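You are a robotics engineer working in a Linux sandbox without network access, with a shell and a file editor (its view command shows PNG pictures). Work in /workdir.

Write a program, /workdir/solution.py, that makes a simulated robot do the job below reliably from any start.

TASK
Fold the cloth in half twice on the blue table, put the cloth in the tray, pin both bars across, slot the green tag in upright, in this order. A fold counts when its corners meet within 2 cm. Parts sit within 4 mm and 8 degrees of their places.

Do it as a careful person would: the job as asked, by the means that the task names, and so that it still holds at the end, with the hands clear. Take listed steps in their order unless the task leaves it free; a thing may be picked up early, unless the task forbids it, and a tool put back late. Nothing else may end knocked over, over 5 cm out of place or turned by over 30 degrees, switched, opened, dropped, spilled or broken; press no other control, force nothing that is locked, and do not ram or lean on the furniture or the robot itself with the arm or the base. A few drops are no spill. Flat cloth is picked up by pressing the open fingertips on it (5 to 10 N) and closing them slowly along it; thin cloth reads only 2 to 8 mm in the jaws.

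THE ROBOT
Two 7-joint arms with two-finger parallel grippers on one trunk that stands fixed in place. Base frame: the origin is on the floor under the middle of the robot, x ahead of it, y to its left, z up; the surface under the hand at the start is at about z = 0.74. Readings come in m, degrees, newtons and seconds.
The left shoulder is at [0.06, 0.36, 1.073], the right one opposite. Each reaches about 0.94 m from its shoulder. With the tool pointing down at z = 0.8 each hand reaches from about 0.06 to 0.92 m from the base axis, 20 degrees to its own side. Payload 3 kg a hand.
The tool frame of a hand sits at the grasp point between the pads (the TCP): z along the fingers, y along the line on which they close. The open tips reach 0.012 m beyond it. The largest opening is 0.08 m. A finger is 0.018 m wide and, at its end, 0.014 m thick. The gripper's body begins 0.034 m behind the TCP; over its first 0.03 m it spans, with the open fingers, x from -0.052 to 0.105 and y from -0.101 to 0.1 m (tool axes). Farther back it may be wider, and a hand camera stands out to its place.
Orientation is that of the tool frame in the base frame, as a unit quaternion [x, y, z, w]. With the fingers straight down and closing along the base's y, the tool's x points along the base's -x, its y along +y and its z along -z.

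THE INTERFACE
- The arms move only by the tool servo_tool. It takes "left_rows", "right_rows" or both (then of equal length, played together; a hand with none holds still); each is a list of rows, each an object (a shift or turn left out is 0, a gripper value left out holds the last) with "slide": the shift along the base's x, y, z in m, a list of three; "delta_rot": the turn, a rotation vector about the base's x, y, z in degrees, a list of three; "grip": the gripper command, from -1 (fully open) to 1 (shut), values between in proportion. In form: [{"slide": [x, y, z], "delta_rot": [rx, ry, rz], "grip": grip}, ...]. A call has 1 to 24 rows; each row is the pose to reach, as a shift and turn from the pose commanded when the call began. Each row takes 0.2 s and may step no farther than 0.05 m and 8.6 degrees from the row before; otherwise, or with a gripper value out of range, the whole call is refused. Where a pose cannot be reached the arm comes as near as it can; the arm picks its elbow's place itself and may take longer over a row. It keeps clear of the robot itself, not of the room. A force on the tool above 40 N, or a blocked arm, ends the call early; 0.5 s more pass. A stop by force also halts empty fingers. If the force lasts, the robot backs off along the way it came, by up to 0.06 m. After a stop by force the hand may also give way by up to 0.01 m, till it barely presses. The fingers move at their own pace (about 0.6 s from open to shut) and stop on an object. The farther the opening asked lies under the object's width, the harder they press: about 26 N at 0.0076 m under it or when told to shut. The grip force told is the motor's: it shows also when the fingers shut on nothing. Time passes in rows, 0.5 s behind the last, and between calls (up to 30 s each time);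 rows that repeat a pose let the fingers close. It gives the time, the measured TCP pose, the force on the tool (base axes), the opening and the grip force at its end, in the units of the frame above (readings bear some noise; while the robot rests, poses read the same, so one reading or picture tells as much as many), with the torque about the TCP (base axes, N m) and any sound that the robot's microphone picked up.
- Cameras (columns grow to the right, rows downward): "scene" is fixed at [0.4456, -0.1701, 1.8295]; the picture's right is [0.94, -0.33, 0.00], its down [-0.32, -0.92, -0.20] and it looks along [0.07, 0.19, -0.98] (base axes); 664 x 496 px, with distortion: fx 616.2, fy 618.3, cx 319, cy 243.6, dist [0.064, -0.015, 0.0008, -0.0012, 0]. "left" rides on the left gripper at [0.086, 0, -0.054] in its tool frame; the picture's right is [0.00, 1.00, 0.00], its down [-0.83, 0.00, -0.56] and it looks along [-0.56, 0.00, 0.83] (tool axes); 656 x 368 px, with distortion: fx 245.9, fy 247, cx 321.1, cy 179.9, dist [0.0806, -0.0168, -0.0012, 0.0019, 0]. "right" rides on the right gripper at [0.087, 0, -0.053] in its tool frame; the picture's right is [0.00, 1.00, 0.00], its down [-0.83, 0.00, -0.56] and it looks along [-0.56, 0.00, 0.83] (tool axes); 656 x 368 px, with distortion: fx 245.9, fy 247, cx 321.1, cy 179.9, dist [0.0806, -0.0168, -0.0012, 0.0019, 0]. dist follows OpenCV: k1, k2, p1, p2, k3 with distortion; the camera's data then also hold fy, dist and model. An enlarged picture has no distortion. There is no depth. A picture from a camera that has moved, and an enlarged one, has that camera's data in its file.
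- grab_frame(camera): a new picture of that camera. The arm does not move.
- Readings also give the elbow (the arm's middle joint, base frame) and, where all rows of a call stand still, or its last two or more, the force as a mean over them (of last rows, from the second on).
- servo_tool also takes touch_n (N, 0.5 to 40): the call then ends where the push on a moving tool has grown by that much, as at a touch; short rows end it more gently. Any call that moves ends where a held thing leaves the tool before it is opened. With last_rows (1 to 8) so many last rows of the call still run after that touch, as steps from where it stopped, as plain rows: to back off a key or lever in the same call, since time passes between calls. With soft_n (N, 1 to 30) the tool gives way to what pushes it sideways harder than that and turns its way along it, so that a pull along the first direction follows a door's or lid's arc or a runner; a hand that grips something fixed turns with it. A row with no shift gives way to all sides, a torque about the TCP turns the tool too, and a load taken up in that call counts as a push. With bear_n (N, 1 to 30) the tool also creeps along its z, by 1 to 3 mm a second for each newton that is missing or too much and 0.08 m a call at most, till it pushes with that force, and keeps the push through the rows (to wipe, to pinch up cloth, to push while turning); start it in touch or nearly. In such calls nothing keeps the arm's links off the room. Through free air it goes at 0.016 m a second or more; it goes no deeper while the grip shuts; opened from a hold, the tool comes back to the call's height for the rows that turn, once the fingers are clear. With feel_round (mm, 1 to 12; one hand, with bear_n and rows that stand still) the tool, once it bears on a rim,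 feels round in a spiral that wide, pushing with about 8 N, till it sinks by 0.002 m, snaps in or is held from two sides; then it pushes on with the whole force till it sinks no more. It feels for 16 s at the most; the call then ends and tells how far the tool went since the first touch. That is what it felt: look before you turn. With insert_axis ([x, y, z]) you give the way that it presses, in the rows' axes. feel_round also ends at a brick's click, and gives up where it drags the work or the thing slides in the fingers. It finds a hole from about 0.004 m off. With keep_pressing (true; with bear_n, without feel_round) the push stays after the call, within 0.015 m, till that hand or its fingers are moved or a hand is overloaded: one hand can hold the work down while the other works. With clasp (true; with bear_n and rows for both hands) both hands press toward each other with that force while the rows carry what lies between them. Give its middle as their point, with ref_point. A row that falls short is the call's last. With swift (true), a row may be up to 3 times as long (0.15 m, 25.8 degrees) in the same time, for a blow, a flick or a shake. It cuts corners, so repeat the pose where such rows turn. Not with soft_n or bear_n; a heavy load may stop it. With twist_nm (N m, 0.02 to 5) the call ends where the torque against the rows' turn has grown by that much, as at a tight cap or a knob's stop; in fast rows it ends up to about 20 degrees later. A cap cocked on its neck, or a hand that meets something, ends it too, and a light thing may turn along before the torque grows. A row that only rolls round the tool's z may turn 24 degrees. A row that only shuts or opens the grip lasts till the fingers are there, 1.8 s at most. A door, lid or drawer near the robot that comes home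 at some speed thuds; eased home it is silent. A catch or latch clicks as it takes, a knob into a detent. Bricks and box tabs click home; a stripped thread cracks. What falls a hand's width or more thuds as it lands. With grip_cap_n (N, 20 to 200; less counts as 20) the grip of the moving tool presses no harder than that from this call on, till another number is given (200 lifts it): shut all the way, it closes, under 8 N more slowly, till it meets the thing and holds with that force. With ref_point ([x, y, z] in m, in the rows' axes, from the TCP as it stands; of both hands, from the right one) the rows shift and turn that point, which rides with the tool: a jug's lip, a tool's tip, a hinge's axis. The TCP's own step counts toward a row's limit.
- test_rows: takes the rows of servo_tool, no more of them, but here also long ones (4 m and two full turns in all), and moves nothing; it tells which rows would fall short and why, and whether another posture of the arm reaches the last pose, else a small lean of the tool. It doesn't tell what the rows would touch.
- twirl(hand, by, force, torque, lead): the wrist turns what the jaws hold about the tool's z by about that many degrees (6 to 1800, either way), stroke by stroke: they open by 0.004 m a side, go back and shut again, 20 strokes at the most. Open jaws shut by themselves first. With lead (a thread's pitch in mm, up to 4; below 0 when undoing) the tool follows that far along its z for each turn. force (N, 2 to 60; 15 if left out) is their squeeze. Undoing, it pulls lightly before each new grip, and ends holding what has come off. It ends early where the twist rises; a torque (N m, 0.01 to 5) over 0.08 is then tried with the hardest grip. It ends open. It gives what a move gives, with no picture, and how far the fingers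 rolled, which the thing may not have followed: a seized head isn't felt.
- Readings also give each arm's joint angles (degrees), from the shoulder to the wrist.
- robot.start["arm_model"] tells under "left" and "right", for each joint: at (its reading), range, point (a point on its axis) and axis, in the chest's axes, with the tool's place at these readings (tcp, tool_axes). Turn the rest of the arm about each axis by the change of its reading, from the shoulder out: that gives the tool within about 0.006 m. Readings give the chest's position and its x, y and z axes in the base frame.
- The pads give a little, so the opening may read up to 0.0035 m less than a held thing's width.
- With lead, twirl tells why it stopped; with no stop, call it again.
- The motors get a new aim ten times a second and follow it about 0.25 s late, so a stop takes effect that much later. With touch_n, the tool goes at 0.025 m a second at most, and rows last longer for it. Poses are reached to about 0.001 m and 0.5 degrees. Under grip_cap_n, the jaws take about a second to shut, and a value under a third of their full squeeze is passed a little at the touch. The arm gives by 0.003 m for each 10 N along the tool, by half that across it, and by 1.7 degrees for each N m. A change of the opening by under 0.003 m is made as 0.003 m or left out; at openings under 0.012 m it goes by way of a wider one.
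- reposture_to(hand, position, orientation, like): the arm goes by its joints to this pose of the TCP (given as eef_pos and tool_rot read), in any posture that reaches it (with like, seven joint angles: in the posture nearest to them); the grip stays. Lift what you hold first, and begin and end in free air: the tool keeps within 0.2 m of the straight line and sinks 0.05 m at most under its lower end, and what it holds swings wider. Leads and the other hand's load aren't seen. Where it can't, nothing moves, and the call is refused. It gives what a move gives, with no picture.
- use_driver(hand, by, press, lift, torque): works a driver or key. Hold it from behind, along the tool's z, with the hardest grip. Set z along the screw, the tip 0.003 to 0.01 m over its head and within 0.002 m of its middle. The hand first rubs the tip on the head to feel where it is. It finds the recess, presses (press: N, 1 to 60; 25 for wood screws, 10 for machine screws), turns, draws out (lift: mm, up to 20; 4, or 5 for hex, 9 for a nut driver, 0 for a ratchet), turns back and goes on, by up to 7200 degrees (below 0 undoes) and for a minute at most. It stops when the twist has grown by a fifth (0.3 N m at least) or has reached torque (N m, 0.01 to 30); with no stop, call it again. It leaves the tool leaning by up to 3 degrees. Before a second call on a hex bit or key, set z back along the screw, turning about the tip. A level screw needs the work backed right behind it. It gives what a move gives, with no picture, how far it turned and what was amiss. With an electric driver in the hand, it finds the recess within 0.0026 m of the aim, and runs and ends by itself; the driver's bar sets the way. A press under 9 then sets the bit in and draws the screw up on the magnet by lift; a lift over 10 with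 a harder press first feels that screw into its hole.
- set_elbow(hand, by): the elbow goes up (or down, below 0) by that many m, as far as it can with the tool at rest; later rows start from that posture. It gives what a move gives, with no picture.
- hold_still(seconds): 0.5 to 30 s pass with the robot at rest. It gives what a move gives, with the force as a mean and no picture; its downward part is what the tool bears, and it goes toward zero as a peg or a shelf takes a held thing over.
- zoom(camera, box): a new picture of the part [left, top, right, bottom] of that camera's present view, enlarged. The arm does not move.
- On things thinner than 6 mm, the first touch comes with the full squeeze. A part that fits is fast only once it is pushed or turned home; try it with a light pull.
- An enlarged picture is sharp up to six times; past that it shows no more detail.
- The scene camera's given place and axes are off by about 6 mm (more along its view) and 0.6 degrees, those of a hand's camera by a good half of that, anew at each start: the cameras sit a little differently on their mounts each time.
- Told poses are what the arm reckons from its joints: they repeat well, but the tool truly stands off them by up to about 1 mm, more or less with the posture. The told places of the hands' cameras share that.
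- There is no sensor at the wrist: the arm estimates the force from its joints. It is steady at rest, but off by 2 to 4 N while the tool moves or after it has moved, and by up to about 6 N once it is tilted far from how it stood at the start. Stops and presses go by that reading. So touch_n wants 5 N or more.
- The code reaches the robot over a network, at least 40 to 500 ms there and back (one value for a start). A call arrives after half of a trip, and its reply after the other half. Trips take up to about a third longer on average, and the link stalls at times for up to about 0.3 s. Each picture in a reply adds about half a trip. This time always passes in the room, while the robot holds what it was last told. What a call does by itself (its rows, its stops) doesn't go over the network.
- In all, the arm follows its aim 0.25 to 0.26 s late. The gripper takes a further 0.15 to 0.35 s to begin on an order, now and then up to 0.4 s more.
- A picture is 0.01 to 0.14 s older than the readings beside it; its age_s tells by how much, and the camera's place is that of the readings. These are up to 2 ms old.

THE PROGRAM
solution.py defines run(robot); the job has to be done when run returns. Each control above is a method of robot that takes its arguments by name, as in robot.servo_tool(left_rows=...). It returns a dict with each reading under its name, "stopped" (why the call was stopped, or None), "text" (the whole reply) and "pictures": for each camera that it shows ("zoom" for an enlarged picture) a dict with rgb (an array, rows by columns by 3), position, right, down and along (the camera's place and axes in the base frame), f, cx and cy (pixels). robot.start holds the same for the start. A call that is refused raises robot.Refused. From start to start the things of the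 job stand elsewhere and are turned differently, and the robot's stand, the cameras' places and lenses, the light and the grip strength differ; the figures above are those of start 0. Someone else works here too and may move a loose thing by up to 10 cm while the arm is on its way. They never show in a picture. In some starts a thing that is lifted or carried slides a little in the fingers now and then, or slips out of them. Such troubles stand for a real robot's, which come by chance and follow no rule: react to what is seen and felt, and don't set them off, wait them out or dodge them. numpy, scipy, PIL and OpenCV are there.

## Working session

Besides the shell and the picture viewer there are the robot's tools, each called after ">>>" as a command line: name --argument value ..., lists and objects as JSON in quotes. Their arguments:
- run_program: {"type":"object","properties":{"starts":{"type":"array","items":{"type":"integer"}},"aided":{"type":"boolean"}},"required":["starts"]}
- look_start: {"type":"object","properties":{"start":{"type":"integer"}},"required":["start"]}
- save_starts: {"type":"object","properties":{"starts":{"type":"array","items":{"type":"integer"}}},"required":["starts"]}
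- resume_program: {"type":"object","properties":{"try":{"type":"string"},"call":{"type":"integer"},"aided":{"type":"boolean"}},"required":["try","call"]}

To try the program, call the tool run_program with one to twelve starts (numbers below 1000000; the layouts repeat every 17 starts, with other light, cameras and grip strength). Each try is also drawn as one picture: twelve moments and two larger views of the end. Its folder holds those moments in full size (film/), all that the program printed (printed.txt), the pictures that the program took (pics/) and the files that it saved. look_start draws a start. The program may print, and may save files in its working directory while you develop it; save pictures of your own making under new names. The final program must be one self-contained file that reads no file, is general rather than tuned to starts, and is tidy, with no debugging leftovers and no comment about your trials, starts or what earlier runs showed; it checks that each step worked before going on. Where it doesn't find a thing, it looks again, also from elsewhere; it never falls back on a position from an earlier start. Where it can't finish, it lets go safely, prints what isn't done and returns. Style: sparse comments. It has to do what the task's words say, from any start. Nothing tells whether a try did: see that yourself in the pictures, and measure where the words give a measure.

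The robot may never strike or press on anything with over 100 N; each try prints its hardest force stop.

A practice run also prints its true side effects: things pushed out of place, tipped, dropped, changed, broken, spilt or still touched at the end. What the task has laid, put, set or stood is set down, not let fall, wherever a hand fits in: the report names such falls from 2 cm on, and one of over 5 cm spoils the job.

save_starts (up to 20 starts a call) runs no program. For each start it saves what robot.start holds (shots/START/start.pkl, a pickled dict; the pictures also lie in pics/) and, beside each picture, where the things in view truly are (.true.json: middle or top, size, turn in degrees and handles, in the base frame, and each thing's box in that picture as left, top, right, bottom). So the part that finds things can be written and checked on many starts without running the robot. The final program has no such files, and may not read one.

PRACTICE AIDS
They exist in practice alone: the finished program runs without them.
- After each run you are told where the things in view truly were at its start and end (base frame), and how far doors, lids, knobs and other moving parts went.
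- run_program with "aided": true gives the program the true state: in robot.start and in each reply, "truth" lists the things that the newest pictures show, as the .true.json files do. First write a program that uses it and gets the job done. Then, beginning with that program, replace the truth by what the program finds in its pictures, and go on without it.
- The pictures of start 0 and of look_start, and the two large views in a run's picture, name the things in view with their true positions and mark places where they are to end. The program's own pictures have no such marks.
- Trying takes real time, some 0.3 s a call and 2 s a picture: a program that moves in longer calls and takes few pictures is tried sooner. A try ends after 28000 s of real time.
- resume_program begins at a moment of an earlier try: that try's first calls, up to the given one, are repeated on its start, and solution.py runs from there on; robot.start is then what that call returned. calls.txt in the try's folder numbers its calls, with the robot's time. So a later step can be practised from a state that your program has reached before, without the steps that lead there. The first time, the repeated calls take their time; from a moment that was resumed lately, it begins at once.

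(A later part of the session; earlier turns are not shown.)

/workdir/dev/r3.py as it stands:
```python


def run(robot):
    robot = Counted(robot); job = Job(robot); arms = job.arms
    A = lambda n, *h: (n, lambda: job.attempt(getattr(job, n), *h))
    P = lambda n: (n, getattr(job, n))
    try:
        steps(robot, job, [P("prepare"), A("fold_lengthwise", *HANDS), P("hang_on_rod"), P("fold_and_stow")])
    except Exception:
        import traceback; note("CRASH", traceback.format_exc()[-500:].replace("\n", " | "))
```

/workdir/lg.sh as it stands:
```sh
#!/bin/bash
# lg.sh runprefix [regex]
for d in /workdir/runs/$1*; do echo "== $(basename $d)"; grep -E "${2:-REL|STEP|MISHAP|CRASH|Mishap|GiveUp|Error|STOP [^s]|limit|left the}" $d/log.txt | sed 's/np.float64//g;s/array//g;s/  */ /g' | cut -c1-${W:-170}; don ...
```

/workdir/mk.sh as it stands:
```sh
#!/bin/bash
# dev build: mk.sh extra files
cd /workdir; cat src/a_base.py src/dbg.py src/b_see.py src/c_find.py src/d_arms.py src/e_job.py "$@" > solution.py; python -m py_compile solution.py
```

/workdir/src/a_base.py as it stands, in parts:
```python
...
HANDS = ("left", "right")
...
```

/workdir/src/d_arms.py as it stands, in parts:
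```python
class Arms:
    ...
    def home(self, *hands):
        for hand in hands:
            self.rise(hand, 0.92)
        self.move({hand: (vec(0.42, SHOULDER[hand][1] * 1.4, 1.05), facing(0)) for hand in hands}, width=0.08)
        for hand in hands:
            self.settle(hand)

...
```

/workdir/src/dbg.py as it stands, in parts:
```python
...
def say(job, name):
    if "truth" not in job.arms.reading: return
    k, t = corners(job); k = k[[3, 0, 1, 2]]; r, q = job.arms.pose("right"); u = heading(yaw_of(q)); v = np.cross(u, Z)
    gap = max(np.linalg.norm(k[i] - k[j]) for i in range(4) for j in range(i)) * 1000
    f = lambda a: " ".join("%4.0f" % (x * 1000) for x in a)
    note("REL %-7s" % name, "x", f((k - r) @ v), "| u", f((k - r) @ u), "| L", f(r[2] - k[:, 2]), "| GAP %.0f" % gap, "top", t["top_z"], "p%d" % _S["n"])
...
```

View /workdir/runs/089_start2/film.png

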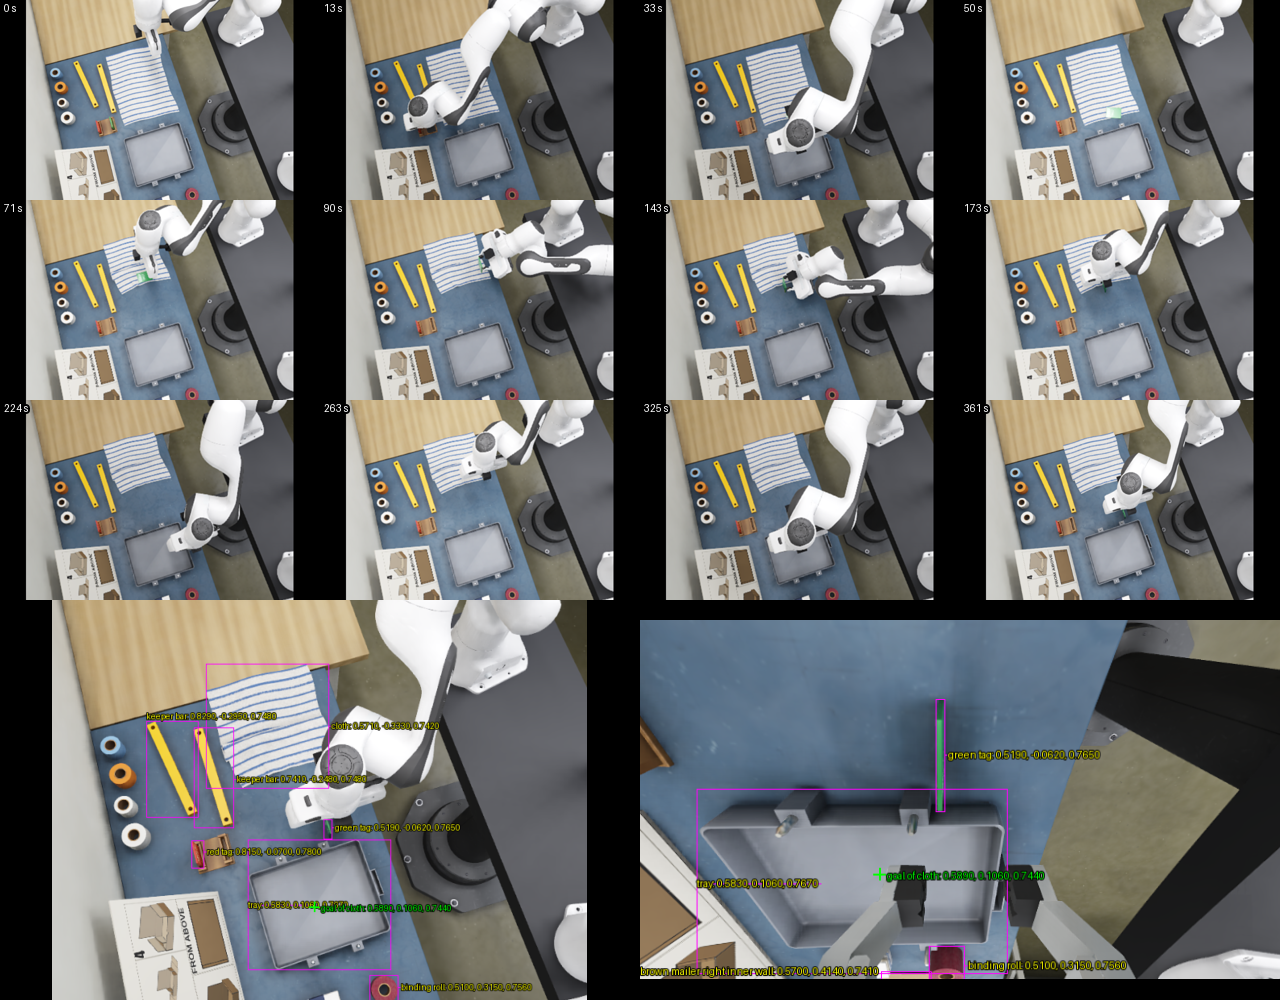

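```bash
cd /workdir && W=200 ./lg.sh 089_start2 "ERR|mv|MISHAP|seat|HELD" | sed -n 12,75p
```

```text
 28.2 mv l [ 420.3 504.2 1050.1] w80.0 F[1 1 1] J[-27 -27 5 149 3 58 -24] | r [ 420.8 -503.2 1050.1] w79.6 F[0 2 0] J[ -9 -27 -12 149 -6 58 -16] 
 33.2 mv r [ 594.8 82.8 1024.5] w79.6 F[1 2 0] J[ 28 32 16 81 -13 72 -43] 
 33.2 ERR tray [-2.3 -0.9] 0.37
 37.8 mv r [745.8 -70.8 942.1] w79.6 F[0 1 0] J[24 40 -2 80 -1 55 24] 
 40.3 mv r [ 685.1 -70.6 1045.7] w79.6 F[1 0 0] J[26 23 -1 91 -2 61 26] 
 43.0 mv r [ 540.4 -150.6 1115.1] w79.6 F[1 1 1] J[ 25 -8 -1 123 -3 61 25] 
 45.7 mv r [532.3 -81.9 942.3] w79.6 F[0 0 0] J[ 28 8 3 130 -5 38 35] 
 49.7 mv r [ 420. -504.8 1050.5] w79.6 F[1 1 0] J[ 5 -30 -25 149 -14 59 -10] 
 51.7 mv r [ 420.1 -504.1 1050.4] w79.6 F[0 0 3] J[-22 -27 0 149 0 58 -21] STOP settle
 55.1 mv r [561.4 -65.6 844. ] w0.0 F[0 1 3] J[ 12 27 19 120 -15 35 -49] 
 56.8 mv r [561.4 -65.7 773.7] w0.0 F[2 0 1] J[ 14 36 15 118 -19 28 -46] 
 59.4 mv r [561.6 -65.8 757.5] w0.0 F[1 1 3] J[ 15 38 14 118 -20 27 -46] STOP stopped in row 8 (right hand): the force on the tool changed by as much as was a
 63.5 mv r [ 550.6 -249.8 757.2] w0.0 F[1 3 5] J[ -4 30 13 134 -22 18 -62] 
 65.0 mv r [ 550.2 -250.2 757.3] w0.0 F[2 2 6] J[ -8 31 17 133 -28 19 -78] 
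 66.8 mv r [ 549.6 -250.2 876.7] w0.0 F[0 2 1] J[-18 13 30 137 -12 33 -90] 
 71.0 mv r [ 539.7 -250.2 939.7] w80.0 F[ 2 0 -1] J[-10 0 23 142 -1 33 14] 
 73.8 mv r [ 575.3 -248.8 821.7] w64.0 F[2 2 1] J[-6 42 19 97 -4 82 14] 
 75.3 mv r [ 575.3 -249.5 766.2] w64.0 F[1 2 3] J[-6 48 18 95 -6 78 15] 
 77.8 mv r [ 575.8 -249. 757.6] w64.0 F[1 2 3] J[-6 50 18 94 -6 78 15] STOP stopped in row 8 (right hand): the force on the tool changed by as much as was a
 79.0 mv r [ 574.7 -249. 758.5] w64.0 F[1 2 2] J[-6 49 18 95 -6 77 15] 
 81.3 mv r [ 574.7 -248.9 758.5] w48.8 F[1 2 2] J[-6 49 18 95 -6 77 15] 
 84.5 mv r [ 575.1 -249. 863. ] w48.8 F[ 2 2 -1] J[-7 38 20 97 -3 86 14] 
 90.0 mv r [ 460.2 -249.4 862.7] w48.8 F[ 2 -1 -3] J[129 80 -68 158 150 35 -58] 
 94.2 mv r [441.7 112.5 861.7] w48.8 F[ 3 -1 -1] J[ 95 53 -30 97 129 -32 -59] 
 96.9 mv r [440.1 114.4 842.2] w48.8 F[ 4 -1 -3] J[ 95 56 -30 96 129 -32 -57] 
 96.9 HELD green tag [ 14.9 0.5 -27.2] yaw -89.4 tilt 1 [0.78, 0.85]
 98.6 mv r [440.7 113.5 836.7] w48.8 F[ 2 1 -1] J[ 95 56 -30 96 128 -32 -56] STOP stopped in row 4 (right hand): the force on the tool changed by as much as was a
 98.6 seat [-0.47 0.41 34.7 ]
 116.1 mv r [434.3 115.6 835.2] w48.8 F[ 2 -7 8] J[ 94 56 -27 96 125 -34 -53] 
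 117.5 mv r [434.8 116.8 835.4] w48.8 F[ 1 -2 3] J[ 94 56 -27 96 125 -34 -53] STOP stopped in row 3 (right hand): the force on the tool changed by as much as was a
 117.5 seat [-6.37 3.71 33.4 ]
 134.7 mv r [433.9 111.4 834.5] w48.8 F[3 1 5] J[ 96 56 -30 97 127 -32 -53] 
 136.1 mv r [434.3 110.9 860. ] w48.8 F[ 3 0 -2] J[ 96 53 -30 98 129 -33 -58] 
 138.7 mv r [ 549.8 -200.5 860.2] w48.8 F[ 1 0 -3] J[112 76 -70 140 143 28 -61] 
 138.7 MISHAP slot_tag the tag did not go into its pocket
 142.5 mv r [ 550.2 -200.2 799.5] w48.8 F[ 3 -1 1] J[110 84 -63 136 152 29 -62] STOP stopped in row 14 (right hand): the force on the tool changed by as much as was 
 143.9 mv l [ 420.1 504. 1049.8] w80.0 F[1 3 1] J[-27 -27 5 149 3 58 -24] 
 145.4 mv r [ 550.1 -200.1 799.5] w60.7 F[ 3 -1 -1] J[110 84 -63 136 152 29 -62] 
 147.1 mv r [ 549.7 -200.9 880.2] w60.7 F[ 3 0 -3] J[113 74 -73 141 140 28 -60] 
 148.4 mv r [ 549.6 -200.7 920. ] w60.7 F[ 3 -1 -4] J[115 70 -78 143 132 27 -59] 
 151.9 mv l [ 420.1 504. 1049.8] w80.0 F[2 2 2] J[-27 -27 5 149 3 58 -24] | r [ 420.6 -504.2 1050.1] w79.8 F[ 0 -1 0] J[ 96 49 -124 146 41 72 -55] 
 157.3 mv r [ 420.6 -504.3 1049.6] w79.8 F[2 1 1] J[-21 -26 0 149 0 58 -22] STOP settle
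 161.8 mv r [ 593.1 82.2 1023.6] w79.8 F[-1 2 1] J[ 20 33 27 82 -19 73 -40] 
 161.8 ERR tray [-1.4 -1.1] 0.78
 166.4 mv r [551.9 -66.3 941.7] w79.8 F[1 2 1] J[ 18 12 13 125 -9 39 38] 
 168.8 mv r [ 542.6 -176.8 941.8] w79.8 F[2 1 0] J[ 11 4 10 137 -4 35 24] 
 172.6 mv r [ 561.4 -195.1 864.8] w30.1 F[1 1 0] J[ 1 17 16 132 -9 32 -67] 
 176.2 mv r [ 560.9 -194.9 802.7] w30.1 F[0 0 2] J[ 2 26 15 131 -15 25 -62] 
 177.6 mv r [ 560.8 -194.9 803. ] w3.6 F[1 1 2] J[ 2 26 15 131 -15 25 -62] 
 180.1 mv r [ 560.7 -195. 863.5] w2.9 F[ 0 0 -1] J[ -1 17 19 132 -10 32 -66] 
 181.5 mv r [ 477.7 -194.7 862.3] w2.9 F[3 3 1] J[ -1 7 22 147 -6 26 -66] 
 184.6 mv r [458. 111.3 862.8] w2.9 F[0 0 0] J[ 27 30 24 112 -18 41 -29] 
 186.4 mv r [458.5 114.6 850.4] w2.9 F[ 1 3 16] J[ 28 32 23 112 -19 40 -28] 
 186.4 HELD green tag [ -6.6 0.6 -41.4] yaw 0.1 tilt 3 [0.773, 0.845]
 187.9 mv r [458.5 114.9 850. ] w3.0 F[1 1 2] J[ 28 32 23 111 -20 40 -28] STOP stopped in row 3 (right hand): the force on the tool changed by as much as was a
 187.9 seat [ 0.87 3.9 48. ]
 205.4 mv r [463.3 111.9 849.6] w3.2 F[ 0 9 10] J[ 27 32 23 112 -20 38 -29] 
 206.9 mv r [463.7 111.6 849.8] w3.2 F[0 2 3] J[ 27 32 23 112 -20 39 -29] STOP stopped in row 3 (right hand): the force on the tool changed by as much as was a
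 206.9 seat [ 6.07 0.6 47.8 ]
 224.3 mv r [458. 110.1 849.9] w2.9 F[1 0 8] J[ 27 32 23 113 -20 39 -29] 
 225.4 mv r [457.4 109.9 858.7] w2.9 F[ 1 1 -1] J[ 26 30 24 113 -19 39 -29] 
 228.2 mv r [ 549.3 -199.3 859.2] w2.9 F[1 1 0] J[ -4 16 21 135 -11 30 -66] 
 228.2 MISHAP slot_tag the tag did not go into its pocket
 231.2 mv r [ 549.6 -200.1 818.3] w2.9 F[1 1 2] J[ -2 22 18 134 -15 25 -63] STOP stopped in row 10 (right hand): the force on the tool changed by as much as was 
```

```bash
cd /workdir && python3 - <<'E'
s=open('dev/r3.py').read()
s=s.replace('P("fold_and_stow")])','P("fold_and_stow"), P("pin_bars"), A("slot_tag", *HANDS)])\n        arms.home(*HANDS); say(job, "END")')
open('dev/r3.py','w').write(s)
E
./mk.sh dev/r3.py && cp -r src src_bak5
```

```text
(no output)
```

>>> run_program --starts '[19,22,43,44]' --aided true

```text
start 19: the program ran to its end; ended at 113 s after 61 calls; force stops 0; side effects: none; picture: runs/090_start19/film.png
truly, at the start (base frame, m): cloth middle [0.58, -0.229, 0.741], its own corners [[0.445, -0.042, 0.741], [0.446, -0.402, 0.742], [0.706, -0.411, 0.741], [0.705, -0.051, 0.741]], 100% lying open; blue table top [0.699, 0.215, 0.74], turned -90.0 degrees; tray top [0.595, 0.115, 0.744], turned -90.0 degrees; keeper bar middle [0.741, -0.248, 0.748], turned -88.0 degrees; keeper bar middle [0.829, -0.295, 0.748], turned 100.0 degrees; green tag middle [0.755, -0.07, 0.78], turned -90.0 degrees; tray middle [0.589, 0.115, 0.767], turned -90.0 degrees; binding roll middle [0.51, 0.315, 0.756], turned 90.0 degrees; swatch pad middle [0.65, 0.315, 0.752], turned -180.0 degrees
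truly, at the end (base frame, m): cloth middle [0.63, -0.232, 0.742], its own corners [[0.688, -0.044, 0.741], [0.689, -0.404, 0.741], [0.693, -0.413, 0.742], [0.687, -0.053, 0.743]], 53% lying open; blue table top [0.699, 0.215, 0.74], turned -90.0 degrees; tray top [0.595, 0.115, 0.744], turned -90.0 degrees; keeper bar middle [0.442, -0.229, 0.748], turned -180.0 degrees; keeper bar middle [0.829, -0.295, 0.748], turned 100.0 degrees; green tag middle [0.755, -0.07, 0.78], turned -90.0 degrees; brown mailer right front ear middle [0.478, 0.482, 0.741], turned to -0.0 degrees (shut 90.0, open 0.0); brown mailer front wall middle [0.477, 0.61, 0.741], turned to 0.0 degrees (shut 90.0, open 0.0); brown mailer right outer wall middle [0.57, 0.478, 0.741], turned to 0.0 degrees (shut 90.0, open 0.0); brown mailer right wall top middle [0.57, 0.445, 0.741], turned to 0.0 degrees (shut 90.0, open 0.0); brown mailer right inner wall middle [0.57, 0.414, 0.741], turned to 0.0 degrees (shut 90.0, open 0.0); brown mailer middle [0.57, 0.61, 0.741], turned -90.0 degrees; binding roll middle [0.51, 0.315, 0.756], turned 90.0 degrees; brown mailer left front ear middle [0.478, 0.739, 0.741], turned to -0.0 degrees (shut 90.0, open 0.0); brown mailer right back ear middle [0.662, 0.482, 0.741], turned to 0.0 degrees (shut 90.0, open 0.0); tray middle [0.589, 0.115, 0.767], turned -90.0 degrees
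truly, parts that move: brown mailer right front ear turns from 90 (shut) to 0 (open) degrees: -0 at the start, -0 to -0 on the way, -0 at the end; brown mailer front wall turns from 90 (shut) to 0 (open) degrees: 0 at the start, 0 to 0 on the way, 0 at the end; brown mailer right outer wall turns from 90 (shut) to 0 (open) degrees: 0 at the start, 0 to 0 on the way, 0 at the end; brown mailer right wall top turns from 90 (shut) to 0 (open) degrees: 0 at the start, 0 to 0 on the way, 0 at the end; brown mailer right inner wall turns from 90 (shut) to 0 (open) degrees: 0 at the start, 0 to 0 on the way, 0 at the end; brown mailer left front ear turns from 90 (shut) to 0 (open) degrees: -0 at the start, -0 to -0 on the way, -0 at the end; brown mailer right back ear turns from 90 (shut) to 0 (open) degrees: 0 at the start, 0 to 0 on the way, 0 at the end; brown mailer back wall turns from 90 (shut) to 0 (open) degrees: -0 at the start, -0 to -0 on the way, -0 at the end

start 22: the program ran to its end; ended at 342 s after 176 calls; force stops 0; side effects: ks bar is still touched; ticking is still touched; picture: runs/090_start22/film.png
truly, at the start (base frame, m): cloth middle [0.53, -0.029, 0.741], its own corners [[0.395, 0.158, 0.741], [0.396, -0.202, 0.742], [0.656, -0.211, 0.741], [0.655, 0.149, 0.741]], 100% lying open; blue table top [0.649, 0.415, 0.74], turned -90.0 degrees; tray top [0.545, 0.315, 0.744], turned -90.0 degrees; keeper bar middle [0.704, -0.103, 0.748], turned -91.0 degrees; keeper bar middle [0.796, -0.103, 0.748], turned 71.0 degrees; green tag middle [0.705, 0.13, 0.78], turned -90.0 degrees; tray middle [0.539, 0.315, 0.767], turned -90.0 degrees; binding roll middle [0.46, 0.515, 0.756], turned 90.0 degrees; swatch pad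 middle [0.6, 0.515, 0.752], turned -180.0 degrees; red tag middle [0.765, 0.13, 0.78], turned -90.0 degrees; leaflet middle [0.843, 0.425, 0.873], turned -90.0 degrees
truly, at the end (base frame, m): cloth middle [0.479, 0.329, 0.834], its own corners [[0.455, 0.38, 0.756], [0.466, 0.381, 0.745], [0.469, 0.389, 0.745], [0.455, 0.388, 0.771]], 10% lying open; blue table top [0.649, 0.415, 0.74], turned -90.0 degrees; tray top [0.545, 0.315, 0.744], turned -90.0 degrees; keeper bar middle [0.478, 0.272, 0.9], turned -90.0 degrees; keeper bar middle [0.796, -0.103, 0.748], turned 71.0 degrees; green tag middle [0.705, 0.13, 0.78], turned -90.0 degrees; tray middle [0.539, 0.315, 0.767], turned -90.0 degrees; binding roll middle [0.46, 0.515, 0.756], turned 90.0 degrees; swatch pad middle [0.6, 0.515, 0.752], turned -180.0 degrees; brown mailer right inner wall middle [0.52, 0.614, 0.741], turned to 0.0 degrees (shut 90.0, open 0.0); red tag middle [0.765, 0.13, 0.78], turned -90.0 degrees; brown mailer right outer wall middle [0.52, 0.678, 0.741], turned to 0.0 degrees (shut 90.0, open 0.0); leaflet middle [0.843, 0.425, 0.873], turned -90.0 degrees; brown mailer right front ear middle [0.428, 0.682, 0.741], turned to -0.0 degrees (shut 90.0, open 0.0); brown mailer right back ear middle [0.611, 0.682, 0.741], turned to 0.0 degrees (shut 90.0, open 0.0)
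truly, parts that move: brown mailer right inner wall turns from 90 (shut) to 0 (open) degrees: 0 at the start, 0 to 0 on the way, 0 at the end; brown mailer right wall top turns from 90 (shut) to 0 (open) degrees: 0 at the start, 0 to 0 on the way, 0 at the end; brown mailer right front ear turns from 90 (shut) to 0 (open) degrees: -0 at the start, -0 to -0 on the way, -0 at the end; brown mailer right outer wall turns from 90 (shut) to 0 (open) degrees: 0 at the start, 0 to 0 on the way, 0 at the end; brown mailer right back ear turns from 90 (shut) to 0 (open) degrees: 0 at the start, 0 to 0 on the way, 0 at the end

start 43: the program ran to its end; ended at 520 s after 252 calls; force stops 0; side effects: none; picture: runs/090_start43/film.png
truly, at the start (base frame, m): cloth middle [0.566, -0.136, 0.741], its own corners [[0.44, 0.057, 0.741], [0.424, -0.303, 0.742], [0.683, -0.323, 0.741], [0.699, 0.036, 0.741]], 100% lying open; blue table top [0.699, 0.315, 0.74], turned -90.0 degrees; tray top [0.595, 0.215, 0.744], turned -90.0 degrees; keeper bar middle [0.76, -0.18, 0.748], turned -87.0 degrees; keeper bar middle [0.876, -0.097, 0.748], turned -90.0 degrees; green tag middle [0.755, 0.03, 0.78], turned -90.0 degrees; tray middle [0.589, 0.215, 0.767], turned -90.0 degrees; leaflet middle [0.893, 0.325, 0.873], turned -90.0 degrees; swatch pad middle [0.65, 0.415, 0.752], turned -180.0 degrees; red tag middle [0.815, 0.03, 0.78], turned -90.0 degrees; binding roll middle [0.51, 0.415, 0.756], turned 90.0 degrees; brown mailer right inner wall middle [0.57, 0.513, 0.741], turned to 0.0 degrees (shut 90.0, open 0.0)
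truly, at the end (base frame, m): cloth middle [0.58, 0.216, 0.757], its own corners [[0.515, 0.276, 0.748], [0.52, 0.266, 0.747], [0.523, 0.279, 0.745], [0.522, 0.275, 0.75]], 21% lying open; blue table top [0.699, 0.315, 0.74], turned -90.0 degrees; tray top [0.595, 0.215, 0.744], turned -90.0 degrees; keeper bar middle [0.546, 0.214, 0.783], turned -90.0 degrees; keeper bar middle [0.646, 0.214, 0.783], turned -90.0 degrees; green tag middle [0.46, 0.214, 0.779], turned -90.0 degrees; binding roll middle [0.51, 0.415, 0.756], turned 90.0 degrees; brown mailer right front ear middle [0.478, 0.582, 0.741], turned to -0.0 degrees (shut 90.0, open 0.0); brown mailer right inner wall middle [0.57, 0.513, 0.741], turned to 0.0 degrees (shut 90.0, open 0.0); brown mailer right wall top middle [0.57, 0.545, 0.741], turned to 0.0 degrees (shut 90.0, open 0.0); brown mailer right outer wall middle [0.57, 0.577, 0.741], turned to 0.0 degrees (shut 90.0, open 0.0); blue t-shirt middle [0.514, -0.744, 0.786], its own corners (two of the hem, then the upper outer ends) [[0.612, -0.787, 0.742], [0.58, -0.768, 0.741], [0.611, -0.705, 0.77], [0.609, -0.718, 0.744]], the middle of its top edge [0.455, -0.723, 0.819], 13% lying open; swatch pad middle [0.65, 0.415, 0.752], turned -180.0 degrees; brown mailer right back ear middle [0.662, 0.582, 0.741], turned to 0.0 degrees (shut 90.0, open 0.0); brown mailer middle [0.57, 0.71, 0.741], turned -90.0 degrees; brown mailer back wall middle [0.663, 0.71, 0.741], turned to -0.0 degrees (shut 90.0, open 0.0)
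truly, parts that move: brown mailer right inner wall turns from 90 (shut) to 0 (open) degrees: 0 at the start, 0 to 0 on the way, 0 at the end; brown mailer right front ear turns from 90 (shut) to 0 (open) degrees: -0 at the start, -0 to -0 on the way, -0 at the end; brown mailer right wall top turns from 90 (shut) to 0 (open) degrees: 0 at the start, 0 to 0 on the way, 0 at the end; brown mailer right outer wall turns from 90 (shut) to 0 (open) degrees: 0 at the start, 0 to 0 on the way, 0 at the end; brown mailer right back ear turns from 90 (shut) to 0 (open) degrees: 0 at the start, 0 to 0 on the way, 0 at the end; brown mailer back wall turns from 90 (shut) to 0 (open) degrees: -0 at the start, -0 to -0 on the way, -0 at the end; brown mailer front wall turns from 90 (shut) to 0 (open) degrees: 0 at the start, 0 to 0 on the way, 0 at the end

start 44: the program ran to its end; ended at 494 s after 272 calls; force stops 0; side effects: ks bar is still touched; picture: runs/090_start44/film.png
truly, at the start (base frame, m): cloth middle [0.568, -0.076, 0.741], its own corners [[0.424, 0.103, 0.741], [0.443, -0.256, 0.742], [0.703, -0.251, 0.741], [0.684, 0.108, 0.741]], 100% lying open; blue table top [0.699, 0.365, 0.74], turned -90.0 degrees; tray top [0.595, 0.265, 0.744], turned -90.0 degrees; keeper bar middle [0.739, -0.153, 0.748], turned -88.0 degrees; keeper bar middle [0.849, -0.006, 0.748], turned -92.0 degrees; green tag middle [0.755, 0.08, 0.78], turned -90.0 degrees; tray middle [0.589, 0.265, 0.767], turned -90.0 degrees; binding roll middle [0.51, 0.465, 0.756], turned 90.0 degrees; swatch pad middle [0.65, 0.465, 0.752], turned -180.0 degrees; leaflet middle [0.893, 0.375, 0.873], turned -90.0 degrees; red tag middle [0.815, 0.08, 0.78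], turned -90.0 degrees; brown mailer right inner wall middle [0.57, 0.563, 0.741], turned to 0.0 degrees (shut 90.0, open 0.0)
truly, at the end (base frame, m): cloth middle [0.493, -0.008, 0.887], its own corners [[0.466, 0.044, 0.812], [0.505, 0.044, 0.786], [0.508, 0.047, 0.778], [0.466, 0.054, 0.828]], 11% lying open; blue table top [0.699, 0.365, 0.74], turned -90.0 degrees; tray top [0.595, 0.265, 0.744], turned -90.0 degrees; keeper bar middle [0.49, -0.09, 0.954], turned -90.0 degrees; keeper bar middle [0.849, -0.006, 0.748], turned -92.0 degrees; green tag middle [0.755, 0.08, 0.78], turned -90.0 degrees; tray middle [0.589, 0.265, 0.767], turned -90.0 degrees; red tag middle [0.815, 0.08, 0.78], turned -90.0 degrees; binding roll middle [0.51, 0.465, 0.756], turned 90.0 degrees; swatch pad middle [0.65, 0.465, 0.752], turned -180.0 degrees
truly, parts that move: brown mailer right inner wall turns from 90 (shut) to 0 (open) degrees: 0 at the start, 0 to 0 on the way, 0 at the end; brown mailer right front ear turns from 90 (shut) to 0 (open) degrees: -0 at the start, -0 to -0 on the way, -0 at the end; brown mailer right wall top turns from 90 (shut) to 0 (open) degrees: 0 at the start, 0 to 0 on the way, 0 at the end; brown mailer right outer wall turns from 90 (shut) to 0 (open) degrees: 0 at the start, 0 to 0 on the way, 0 at the end; brown mailer front wall turns from 90 (shut) to 0 (open) degrees: 0 at the start, 0 to 0 on the way, 0 at the end; brown mailer right back ear turns from 90 (shut) to 0 (open) degrees: 0 at the start, 0 to 0 on the way, 0 at the end
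```

```bash
cd /workdir && W=150 ./lg.sh 090 "STEP|MISHAP|CRASH|STOP [^s]|estimate|REL free|REL END|REL sag|REL legs|strip miss"
```

```text
== 090_start19
 0.0 STEP prepare call 0
 36.8 STEP fold_lengthwise call 20
 70.6 STEP hang_on_rod call 33
 103.8 mv r [ 436.2 -229.7 888.4] w40.5 F[ 0 0 -3] J[ 0 17 24 127 164 -33 -144] STOP out of reach
 103.8 STOP ['right hand out of reach, approached as far as the arm can: row 3 (row 3: joint 5, 6 at its end (1 is at the shoulder); short by 0.012 m 
 103.8 MISHAP lay_out_rod out of reach
 107.2 mv r [ 436.5 -230.5 889.2] w80.0 F[ 2 0 -1] J[ 0 16 24 128 164 -33 -144] STOP out of reach
 107.2 STOP ['right hand out of reach, approached as far as the arm can: row 1 (row 1: joint 5, 6 at its end (1 is at the shoulder); short by 0.034 m 
 107.2 MISHAP lay_out_rod out of reach
 109.8 mv r [ 435.6 -231.1 890.3] w80.0 F[ 1 0 -2] J[ 0 16 24 128 164 -33 -144] STOP out of reach
 109.8 STOP ['right hand out of reach, approached as far as the arm can: row 1 (row 1: joint 5, 6 at its end (1 is at the shoulder); short by 0.034 m 
 109.8 MISHAP lay_out_rod out of reach
 112.4 mv r [ 434.9 -230.3 890.2] w80.0 F[ 0 0 -3] J[ 0 16 25 128 164 -33 -144] STOP out of reach
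 112.4 STOP ['right hand out of reach, approached as far as the arm can: row 1 (row 1: joint 5, 6 at its end (1 is at the shoulder); short by 0.033 m 
 112.4 MISHAP lay_out_rod out of reach
 113.4 CRASH ^^^^^^^^^^^^^^^^^^^^^^^^^^^^^^^^^^^^^^^^^^^^^^^^^^^^^^^^^^^^^^^^^^^^^^^^^^^^^^^^^^^^^^^^^^^^^^^^^^^^^^^^^^^^^^^^^^^^^^^^^^^^^ | File "sol
== 090_start22
 0.0 STEP prepare call 0
 38.5 STEP fold_lengthwise call 20
 75.9 STEP hang_on_rod call 33
 126.0 REL strip miss [141.4 16.1] yaw 0.0
 164.3 REL strip miss [ 7.9 -0.4] yaw -2.0
 202.6 REL sag 0.5
 207.8 REL legs [151.8 181.5]
 211.9 STEP fold_and_stow call 105
 235.0 REL free x -96 -99 -112 -95 | u 205 202 182 202 | L 20 21 20 23 | GAP 28 top 0.787 p28
 235.0 REL estimate 21.4
 257.5 REL sag 1.5
 262.7 REL legs [144.7 186.5]
 292.6 REL free x -107 -99 -95 -96 | u 195 199 198 199 | L 20 20 21 23 | GAP 12 top 0.791 p35
 292.6 REL estimate 19.9
 320.4 REL sag 1.5
 325.6 REL legs [146.5 183.1]
 341.8 CRASH e "solution.py", line 1280, in fold_and_stow | hem = self.lay_in_tray() | File "solution.py", line 1261, in lay_in_tray | hem = self.lay(
== 090_start43
 0.0 STEP prepare call 0
 40.1 STEP fold_lengthwise call 20
 80.3 STEP hang_on_rod call 33
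 127.7 REL strip miss [141.4 14.6] yaw 0.1
 168.5 REL strip miss [ 5.5 -0.8] yaw -0.2
 207.2 REL sag -1.5
 212.7 REL legs [150.9 181.9]
 217.8 STEP fold_and_stow call 98
 245.7 REL free x -93 -100 -112 -105 | u 202 204 192 208 | L 12 20 20 23 | GAP 23 top 0.783 p25
 245.7 REL estimate 19.6
 272.1 REL sag 0.0
 277.8 REL legs [135.2 196.1]
 307.7 REL free x -72 -79 -74 -71 | u 199 200 190 204 | L 45 47 48 50 | GAP 14 top 0.811 p34
 307.7 REL estimate 14.1
 315.4 REL free x -72 -79 -74 -71 | u 389 390 380 394 | L 45 47 48 50 | GAP 14 top 0.812 p35
 315.4 REL estimate 14.1
 321.8 STEP pin_bars call 155
 390.5 MISHAP <lambda> stopped in row 9 (right hand): the held thing left the tool; the commanded pose is now the measured one
 437.8 STEP slot_tag call 217
 468.4 mv r [773.9 16.8 849.7] w0.0 F[ 0 -2 1] J[ 23 77 16 27 -16 77 -57] STOP out of reach
 468.4 STOP ['right hand out of reach, approached as far as the arm can: row 18 (row 18: the arm is stretched; short by 0.02 m and 2.0 degrees)'] [[23
 468.4 MISHAP slot_tag out of reach
 519.6 REL END x -779 -780 -770 -783 | u 102 95 100 103 | L 300 302 303 305 | GAP 13 top 0.811 p55
== 090_start44
 0.0 STEP prepare call 0
 38.2 STEP fold_lengthwise call 20
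 71.0 STEP hang_on_rod call 33
 90.0 MISHAP lay_out_rod the bar was missed
 132.2 REL strip miss [140.9 15.1] yaw 0.4
 170.6 REL strip miss [ 7.9 -1. ] yaw -1.6
 207.4 REL sag -0.5
 212.2 REL legs [150.6 176.7]
 216.7 STEP fold_and_stow call 109
 238.3 REL free x -96 -108 -107 -104 | u 213 213 202 216 | L 18 20 21 23 | GAP 16 top 0.78 p27
 238.3 REL estimate 23.7
 260.0 REL sag 2.0
 264.7 REL legs [145.6 185.1]
 293.8 REL free x -101 -93 -96 -85 | u 190 200 200 212 | L 20 20 21 23 | GAP 27 top 0.784 p34
 293.8 REL estimate 21.9
 318.6 REL sag -2.0
 323.3 REL legs [142.6 183.2]
 352.1 REL free x -87 -99 -94 -90 | u 206 205 201 206 | L 18 20 22 23 | GAP 12 top 0.783 p41
 352.1 REL estimate 19.3
 376.4 REL sag -1.0
 381.2 REL legs [145.8 180.8]
 409.0 REL free x -79 -88 -36 -29 | u 208 206 212 221 | L 49 50 48 50 | GAP 61 top 0.811 p50
 409.0 REL estimate inf
 430.7 REL sag -1.5
 435.3 REL legs [145.4 184.5]
 459.6 REL free x -87 -98 -33 -25 | u 217 212 214 220 | L 22 23 22 23 | GAP 73 top 0.782 p57
 459.6 REL estimate 43.4
 481.8 MISHAP clamp the rod's tip is not to be seen
 485.8 MISHAP clamp the rod's tip is not to be seen
 489.9 MISHAP clamp the rod's tip is not to be seen
 494.1 MISHAP clamp the rod's tip is not to be seen
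 494.1 CRASH ^^^^^^^^^^^^^^^^^^^^^^^^^^^^^^^^^^^^^^^^ | File "solution.py", line 219, in steps | note("STEP", name, "call", robot.n); step() | ~~~~^^ 
```

```bash
cd /workdir && W=150 ./lg.sh "090_start[24][24]" "REL|CRASH" | grep -v "REL sag\|draped"; tail -3 runs/090_start22/log.txt | cut -c1-700
```

```text
== 090_start22
 126.0 REL strip miss [141.4 16.1] yaw 0.0
 164.3 REL strip miss [ 7.9 -0.4] yaw -2.0
 196.1 REL turned x -28 -24 20 30 | u 199 196 190 202 | L 137 151 179 182 | GAP 73 top 0.976 p21
 204.3 REL A x -28 -24 20 30 | u 199 196 190 202 | L 137 152 179 183 | GAP 74 top 0.976 p23
 207.8 REL B x -28 -24 20 30 | u 199 196 190 202 | L 137 151 179 183 | GAP 74 top 0.976 p24
 207.8 REL legs [151.8 181.5]
 211.9 REL C x -31 -30 13 27 | u 208 197 188 198 | L 131 152 178 182 | GAP 79 top 0.977 p25
 211.9 REL back [203.4 -33.6]
 218.6 REL drag x -37 -33 -35 -32 | u 208 198 184 195 | L 131 153 163 163 | GAP 40 top 0.915 p25
 220.3 REL hover x -33 -30 -14 -11 | u 209 198 183 194 | L 130 152 161 162 | GAP 45 top 0.915 p26
 220.3 REL miss 22.2 -15.8
 223.3 REL hover x -34 -30 -4 12 | u 208 198 185 202 | L 131 153 163 163 | GAP 56 top 0.915 p27
 223.3 REL miss 39.6 -8.2
 227.0 REL laid x -88 -91 -105 -88 | u 204 200 180 201 | L 69 70 69 72 | GAP 29 top 0.825 p27
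 235.0 REL free x -96 -99 -112 -95 | u 205 202 182 202 | L 20 21 20 23 | GAP 28 top 0.787 p28
 235.0 REL corners [[0.0, 0.0], [-2.0, -14.0], [9.0, 2.0], [10.0, 4.0]]
 235.0 REL estimate 21.4
 235.0 REL corners [[0.0, 0.0], [-2.0, -14.0], [9.0, 2.0], [10.0, 4.0]]
 242.6 REL pushed x -109 -111 -125 -108 | u 205 203 183 203 | L 22 23 21 24 | GAP 27 top 0.791 p28
 251.1 REL turned x -28 -24 18 20 | u 204 192 193 191 | L 131 150 179 188 | GAP 76 top 0.975 p28
 259.2 REL A x -28 -24 19 20 | u 205 193 192 191 | L 132 151 180 189 | GAP 76 top 0.974 p30
 262.7 REL B x -28 -24 19 20 | u 204 192 193 191 | L 132 151 180 189 | GAP 76 top 0.974 p31
 262.7 REL legs [144.7 186.5]
 267.4 REL C x -26 -24 13 14 | u 204 192 194 192 | L 132 151 178 189 | GAP 71 top 0.975 p32
 267.4 REL back [201.8 -25.5]
 272.5 REL drag x -23 -19 -26 -26 | u 206 193 193 192 | L 132 151 166 167 | GAP 38 top 0.919 p32
 274.2 REL hover x -24 -19 -7 -8 | u 206 194 194 192 | L 132 152 167 168 | GAP 42 top 0.919 p33
 274.2 REL miss 19.5 -16.6
 277.1 REL hover x -24 -20 15 15 | u 207 195 198 199 | L 132 151 165 167 | GAP 53 top 0.919 p34
 277.1 REL miss 40.9 -11.8
 280.9 REL laid x -91 -88 -84 -85 | u 200 197 198 200 | L 68 69 70 72 | GAP 8 top 0.824 p34
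 292.6 REL free x -107 -99 -95 -96 | u 195 199 198 199 | L 20 20 21 23 | GAP 12 top 0.791 p35
 292.6 REL corners [[0.0, 0.0], [-2.0, -14.0], [-16.0, -1.0], [-16.0, 0.0]]
 292.6 REL estimate 19.9
 292.6 REL corners [[0.0, 0.0], [-2.0, -14.0], [-16.0, -1.0], [-16.0, 0.0]]
 303.3 REL pushed x -139 -131 -126 -127 | u 191 195 194 195 | L 21 21 22 24 | GAP 13 top 0.789 p35
 315.8 REL turned x -27 -25 14 16 | u 203 193 193 197 | L 136 151 180 185 | GAP 65 top 0.974 p36
 322.1 REL A x -27 -25 15 16 | u 203 193 193 197 | L 137 152 180 185 | GAP 65 top 0.974 p38
 325.6 REL B x -27 -25 15 16 | u 203 193 193 197 | L 137 152 180 185 | GAP 65 top 0.974 p39
 325.6 REL legs [146.5 183.1]
 329.1 REL C x -23 -23 9 10 | u 200 192 198 204 | L 138 152 178 182 | GAP 55 top 0.975 p40
 329.1 REL back [198.6 -21.3]
 336.4 REL tray now [ 1.52 -0.04 0. ]
 340.0 REL drag x -23 -21 -34 -32 | u 200 192 193 202 | L 138 153 163 164 | GAP 28 top 0.919 p41
 341.8 CRASH e "solution.py", line 1280, in fold_and_stow | hem = self.lay_in_tray() | File "solution.py", line 1261, in lay_in_tray | hem = self.lay(
== 090_start44
 132.2 REL strip miss [140.9 15.1] yaw 0.4
 170.6 REL strip miss [ 7.9 -1. ] yaw -1.6
 200.5 REL turned x -27 -24 17 21 | u 206 203 185 197 | L 135 151 179 183 | GAP 68 top 0.975 p20
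 209.0 REL A x -27 -24 17 20 | u 206 203 185 197 | L 136 151 179 184 | GAP 68 top 0.974 p22
 212.2 REL B x -27 -24 17 20 | u 206 202 185 197 | L 136 151 179 184 | GAP 68 top 0.974 p23
 212.2 REL legs [150.6 176.7]
 216.7 REL C x -36 -33 13 26 | u 207 201 189 200 | L 132 151 177 183 | GAP 81 top 0.976 p24
 216.7 REL back [201.8 -36.7]
 222.8 REL drag x -34 -29 -32 -32 | u 208 202 190 201 | L 133 152 156 158 | GAP 29 top 0.909 p24
 224.5 REL hover x -37 -35 -12 -12 | u 207 200 190 201 | L 132 151 155 157 | GAP 38 top 0.909 p25
 224.5 REL miss 24.9 -9.4
 227.0 REL hover x -34 -32 3 6 | u 208 200 195 208 | L 132 151 155 157 | GAP 47 top 0.909 p26
 227.0 REL miss 40.9 -3.0
 230.3 REL laid x -91 -102 -102 -100 | u 207 206 196 210 | L 67 69 70 72 | GAP 16 top 0.824 p26
 238.3 REL free x -96 -108 -107 -104 | u 213 213 202 216 | L 18 20 21 23 | GAP 16 top 0.78 p27
 238.3 REL corners [[0.0, 0.0], [-2.0, -14.0], [1.0, 4.0], [13.0, 4.0]]
 238.3 REL estimate 23.7
 238.3 REL corners [[0.0, 0.0], [-2.0, -14.0], [1.0, 4.0], [13.0, 4.0]]
 245.7 REL pushed x -104 -116 -116 -113 | u 214 215 204 218 | L 19 21 22 24 | GAP 17 top 0.785 p27
 253.9 REL turned x -26 -26 16 17 | u 207 198 193 198 | L 134 151 180 187 | GAP 69 top 0.975 p27
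 261.5 REL A x -26 -25 17 18 | u 206 197 192 198 | L 134 151 180 187 | GAP 69 top 0.975 p29
 264.7 REL B x -26 -25 17 18 | u 207 197 193 198 | L 134 151 180 187 | GAP 69 top 0.975 p30
 264.7 REL legs [145.6 185.1]
 269.0 REL C x -24 -23 11 15 | u 207 197 195 198 | L 135 152 179 188 | GAP 66 top 0.975 p31
 269.0 REL back [203.4 -23.6]
 273.8 REL drag x -22 -19 -33 -33 | u 207 197 190 196 | L 136 153 164 166 | GAP 35 top 0.917 p31
 275.4 REL hover x -22 -22 -7 -6 | u 208 199 193 199 | L 136 152 166 166 | GAP 37 top 0.917 p32
 275.4 REL miss 18.2 -13.0
 277.9 REL hover x -19 -20 7 17 | u 209 201 199 209 | L 135 152 166 166 | GAP 48 top 0.917 p33
 277.9 REL miss 35.6 -3.4
 281.2 REL laid x -79 -84 -87 -76 | u 201 197 200 211 | L 68 68 70 72 | GAP 17 top 0.823 p33
 293.8 REL free x -101 -93 -96 -85 | u 190 200 200 212 | L 20 20 21 23 | GAP 27 top 0.784 p34
 293.8 REL corners [[0.0, 0.0], [-2.0, -14.0], [-2.0, -8.0], [-11.0, -19.0]]
 293.8 REL estimate 21.9
 293.8 REL corners [[0.0, 0.0], [-2.0, -14.0], [-2.0, -8.0], [-11.0, -19.0]]
 304.3 REL pushed x -121 -112 -116 -108 | u 191 201 202 212 | L 21 21 22 24 | GAP 25 top 0.79 p34
 312.5 REL turned x -25 -26 13 18 | u 210 200 197 198 | L 130 148 176 185 | GAP 71 top 0.975 p34
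 320.1 REL A x -24 -26 13 20 | u 210 200 197 198 | L 131 148 177 185 | GAP 71 top 0.975 p36
 323.3 REL B x -25 -26 13 20 | u 210 200 197 198 | L 131 148 177 185 | GAP 71 top 0.975 p37
 323.3 REL legs [142.6 183.2]
 327.3 REL C x -26 -27 7 14 | u 210 200 199 199 | L 131 148 175 186 | GAP 69 top 0.978 p38
 327.3 REL back [206.2 -27.1]
 332.1 REL drag x -21 -21 -29 -27 | u 210 200 195 200 | L 131 148 164 164 | GAP 37 top 0.918 p38
 333.8 REL hover x -24 -25 -5 0 | u 211 200 196 200 | L 131 148 164 164 | GAP 42 top 0.918 p39
 333.8 REL miss 23.3 -18.6
 336.5 REL hover x -24 -25 13 19 | u 210 199 201 206 | L 131 148 164 164 | GAP 54 top 0.918 p40
 336.5 REL miss 40.7 -13.8
 340.0 REL laid x -75 -89 -83 -78 | u 209 202 201 206 | L 67 69 71 72 | GAP 16 top 0.826 p40
 352.1 REL free x -87 -99 -94 -90 | u 206 205 201 206 | L 18 20 22 23 | GAP 12 top 0.783 p41
 352.1 REL corners [[0.0, 0.0], [-2.0, -14.0], [-7.0, 4.0], [4.0, 4.0]]
 352.1 REL estimate 19.3
 352.1 REL corners [[0.0, 0.0], [-2.0, -14.0], [-7.0, 4.0], [4.0, 4.0]]
 359.9 REL pushed x -120 -131 -125 -122 | u 197 196 192 197 | L 19 21 23 24 | GAP 11 top 0.792 p41
 372.0 REL turned x -27 -28 13 15 | u 206 201 204 208 | L 135 148 178 182 | GAP 63 top 0.975 p42
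 377.9 REL A x -27 -28 13 15 | u 206 201 203 208 | L 135 148 178 182 | GAP 63 top 0.975 p44
 381.2 REL B x -27 -29 13 15 | u 206 201 204 208 | L 135 148 178 182 | GAP 63 top 0.975 p45
 381.2 REL legs [145.8 180.8]
 385.1 REL C x -29 -29 9 12 | u 207 201 206 210 | L 135 149 176 182 | GAP 62 top 0.977 p46
 385.1 REL back [203. -29.2]
 391.9 REL tray now None
 395.2 REL drag x -24 -24 -37 -34 | u 208 201 201 209 | L 136 150 162 162 | GAP 30 top 0.919 p47
 396.9 REL hover x -25 -25 -11 -8 | u 209 203 205 212 | L 135 149 162 162 | GAP 32 top 0.919 p48
 396.9 REL miss -10.6 -34.6
 399.5 REL hover x -24 -24 14 19 | u 208 201 213 221 | L 136 150 161 162 | GAP 52 top 0.919 p49
 399.5 REL miss -10.6 -35.0
 402.9 REL laid x -74 -83 -31 -24 | u 207 206 212 221 | L 67 68 65 68 | GAP 61 top 0.825 p49
 402.9 REL rod in tray [ -25. -160. 38.]
 409.0 REL free x -79 -88 -36 -29 | u 208 206 212 221 | L 49 50 48 50 | GAP 61 top 0.811 p50
 409.0 REL corners [[0.0, 0.0], [-2.0, -14.0], [5.0, 30.0]]
 409.0 REL estimate inf
 409.0 REL corners [[0.0, 0.0], [-2.0, -14.0], [5.0, 30.0]]
 424.6 REL turned x -26 -23 10 17 | u 214 204 207 211 | L 135 152 179 186 | GAP 67 top 0.993 p50
 432.2 REL A x -27 -24 9 16 | u 214 203 206 211 | L 135 152 179 186 | GAP 67 top 0.993 p52
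 435.3 REL B x -26 -23 10 17 | u 214 204 207 211 | L 135 152 179 186 | GAP 67 top 0.993 p53
 435.3 REL legs [145.4 184.5]
 438.9 REL C x -25 -25 2 12 | u 215 205 208 212 | L 136 152 177 186 | GAP 62 top 0.996 p54
 438.9 REL back [211.8 -25.5]
 444.1 REL drag x -23 -22 -26 -21 | u 214 204 206 213 | L 136 152 166 166 | GAP 31 top 0.918 p54
 445.7 REL hover x -25 -25 -4 2 | u 216 205 207 213 | L 136 152 166 166 | GAP 40 top 0.917 p55
 445.7 REL miss -14.3 -32.2
 448.5 REL hover x -23 -22 16 23 | u 215 205 212 219 | L 136 152 165 165 | GAP 55 top 0.917 p56
 448.5 REL miss -14.3 -32.2
 451.8 REL laid x -73 -85 -25 -17 | u 216 210 214 221 | L 72 73 72 72 | GAP 69 top 0.824 p56
 459.6 REL free x -87 -98 -33 -25 | u 217 212 214 220 | L 22 23 22 23 | GAP 73 top 0.782 p57
 459.6 REL corners [[0.0, 0.0], [-2.0, -14.0], [-7.0, 24.0], [3.0, 29.0]]
 459.6 REL estimate 43.4
 459.6 REL corners [[0.0, 0.0], [-2.0, -14.0], [-7.0, 24.0], [3.0, 29.0]]
 467.2 REL pushed x -106 -116 -41 -32 | u 236 235 225 229 | L 23 24 23 23 | GAP 84 top 0.78 p57
 475.6 REL turned x -26 -26 20 24 | u 224 215 215 218 | L 136 153 179 186 | GAP 71 top 0.972 p57
 494.1 CRASH ^^^^^^^^^^^^^^^^^^^^^^^^^^^^^^^^^^^^^^^^ | File "solution.py", line 219, in steps | note("STEP", name, "call", robot.n); step() | ~~~~^^ 
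 341.8   mv l [477.8 347.3 907.6] w25.5 F[ 3  1 -1] J[  6  -5  -5 152  10  33 -98] | r [477.8 186.9 909.2] w21.3 F[ 1 -2 -4] J[ 38  33  16  98  -7  45 -34] 
 341.8   pic 042_lz
 341.8 CRASH e "solution.py", line 1280, in fold_and_stow |     hem = self.lay_in_tray() |   File "solution.py", line 1261, in lay_in_tray |     hem = self.lay(TABLE + 0.004) |   File "solution.py", line 1207, in lay |     hem = self.trail_front_leg(floor) |   File "solution.py", line 1193, in trail_front_leg |     hem = find_hem(arms.zoom("left", 70), near, along) |   File "solution.py", line 434, in find_hem |     raise Mishap("the hem is not seen where it was laid") | <run_path>.Mishap: the hem is not seen where it was laid | 
```

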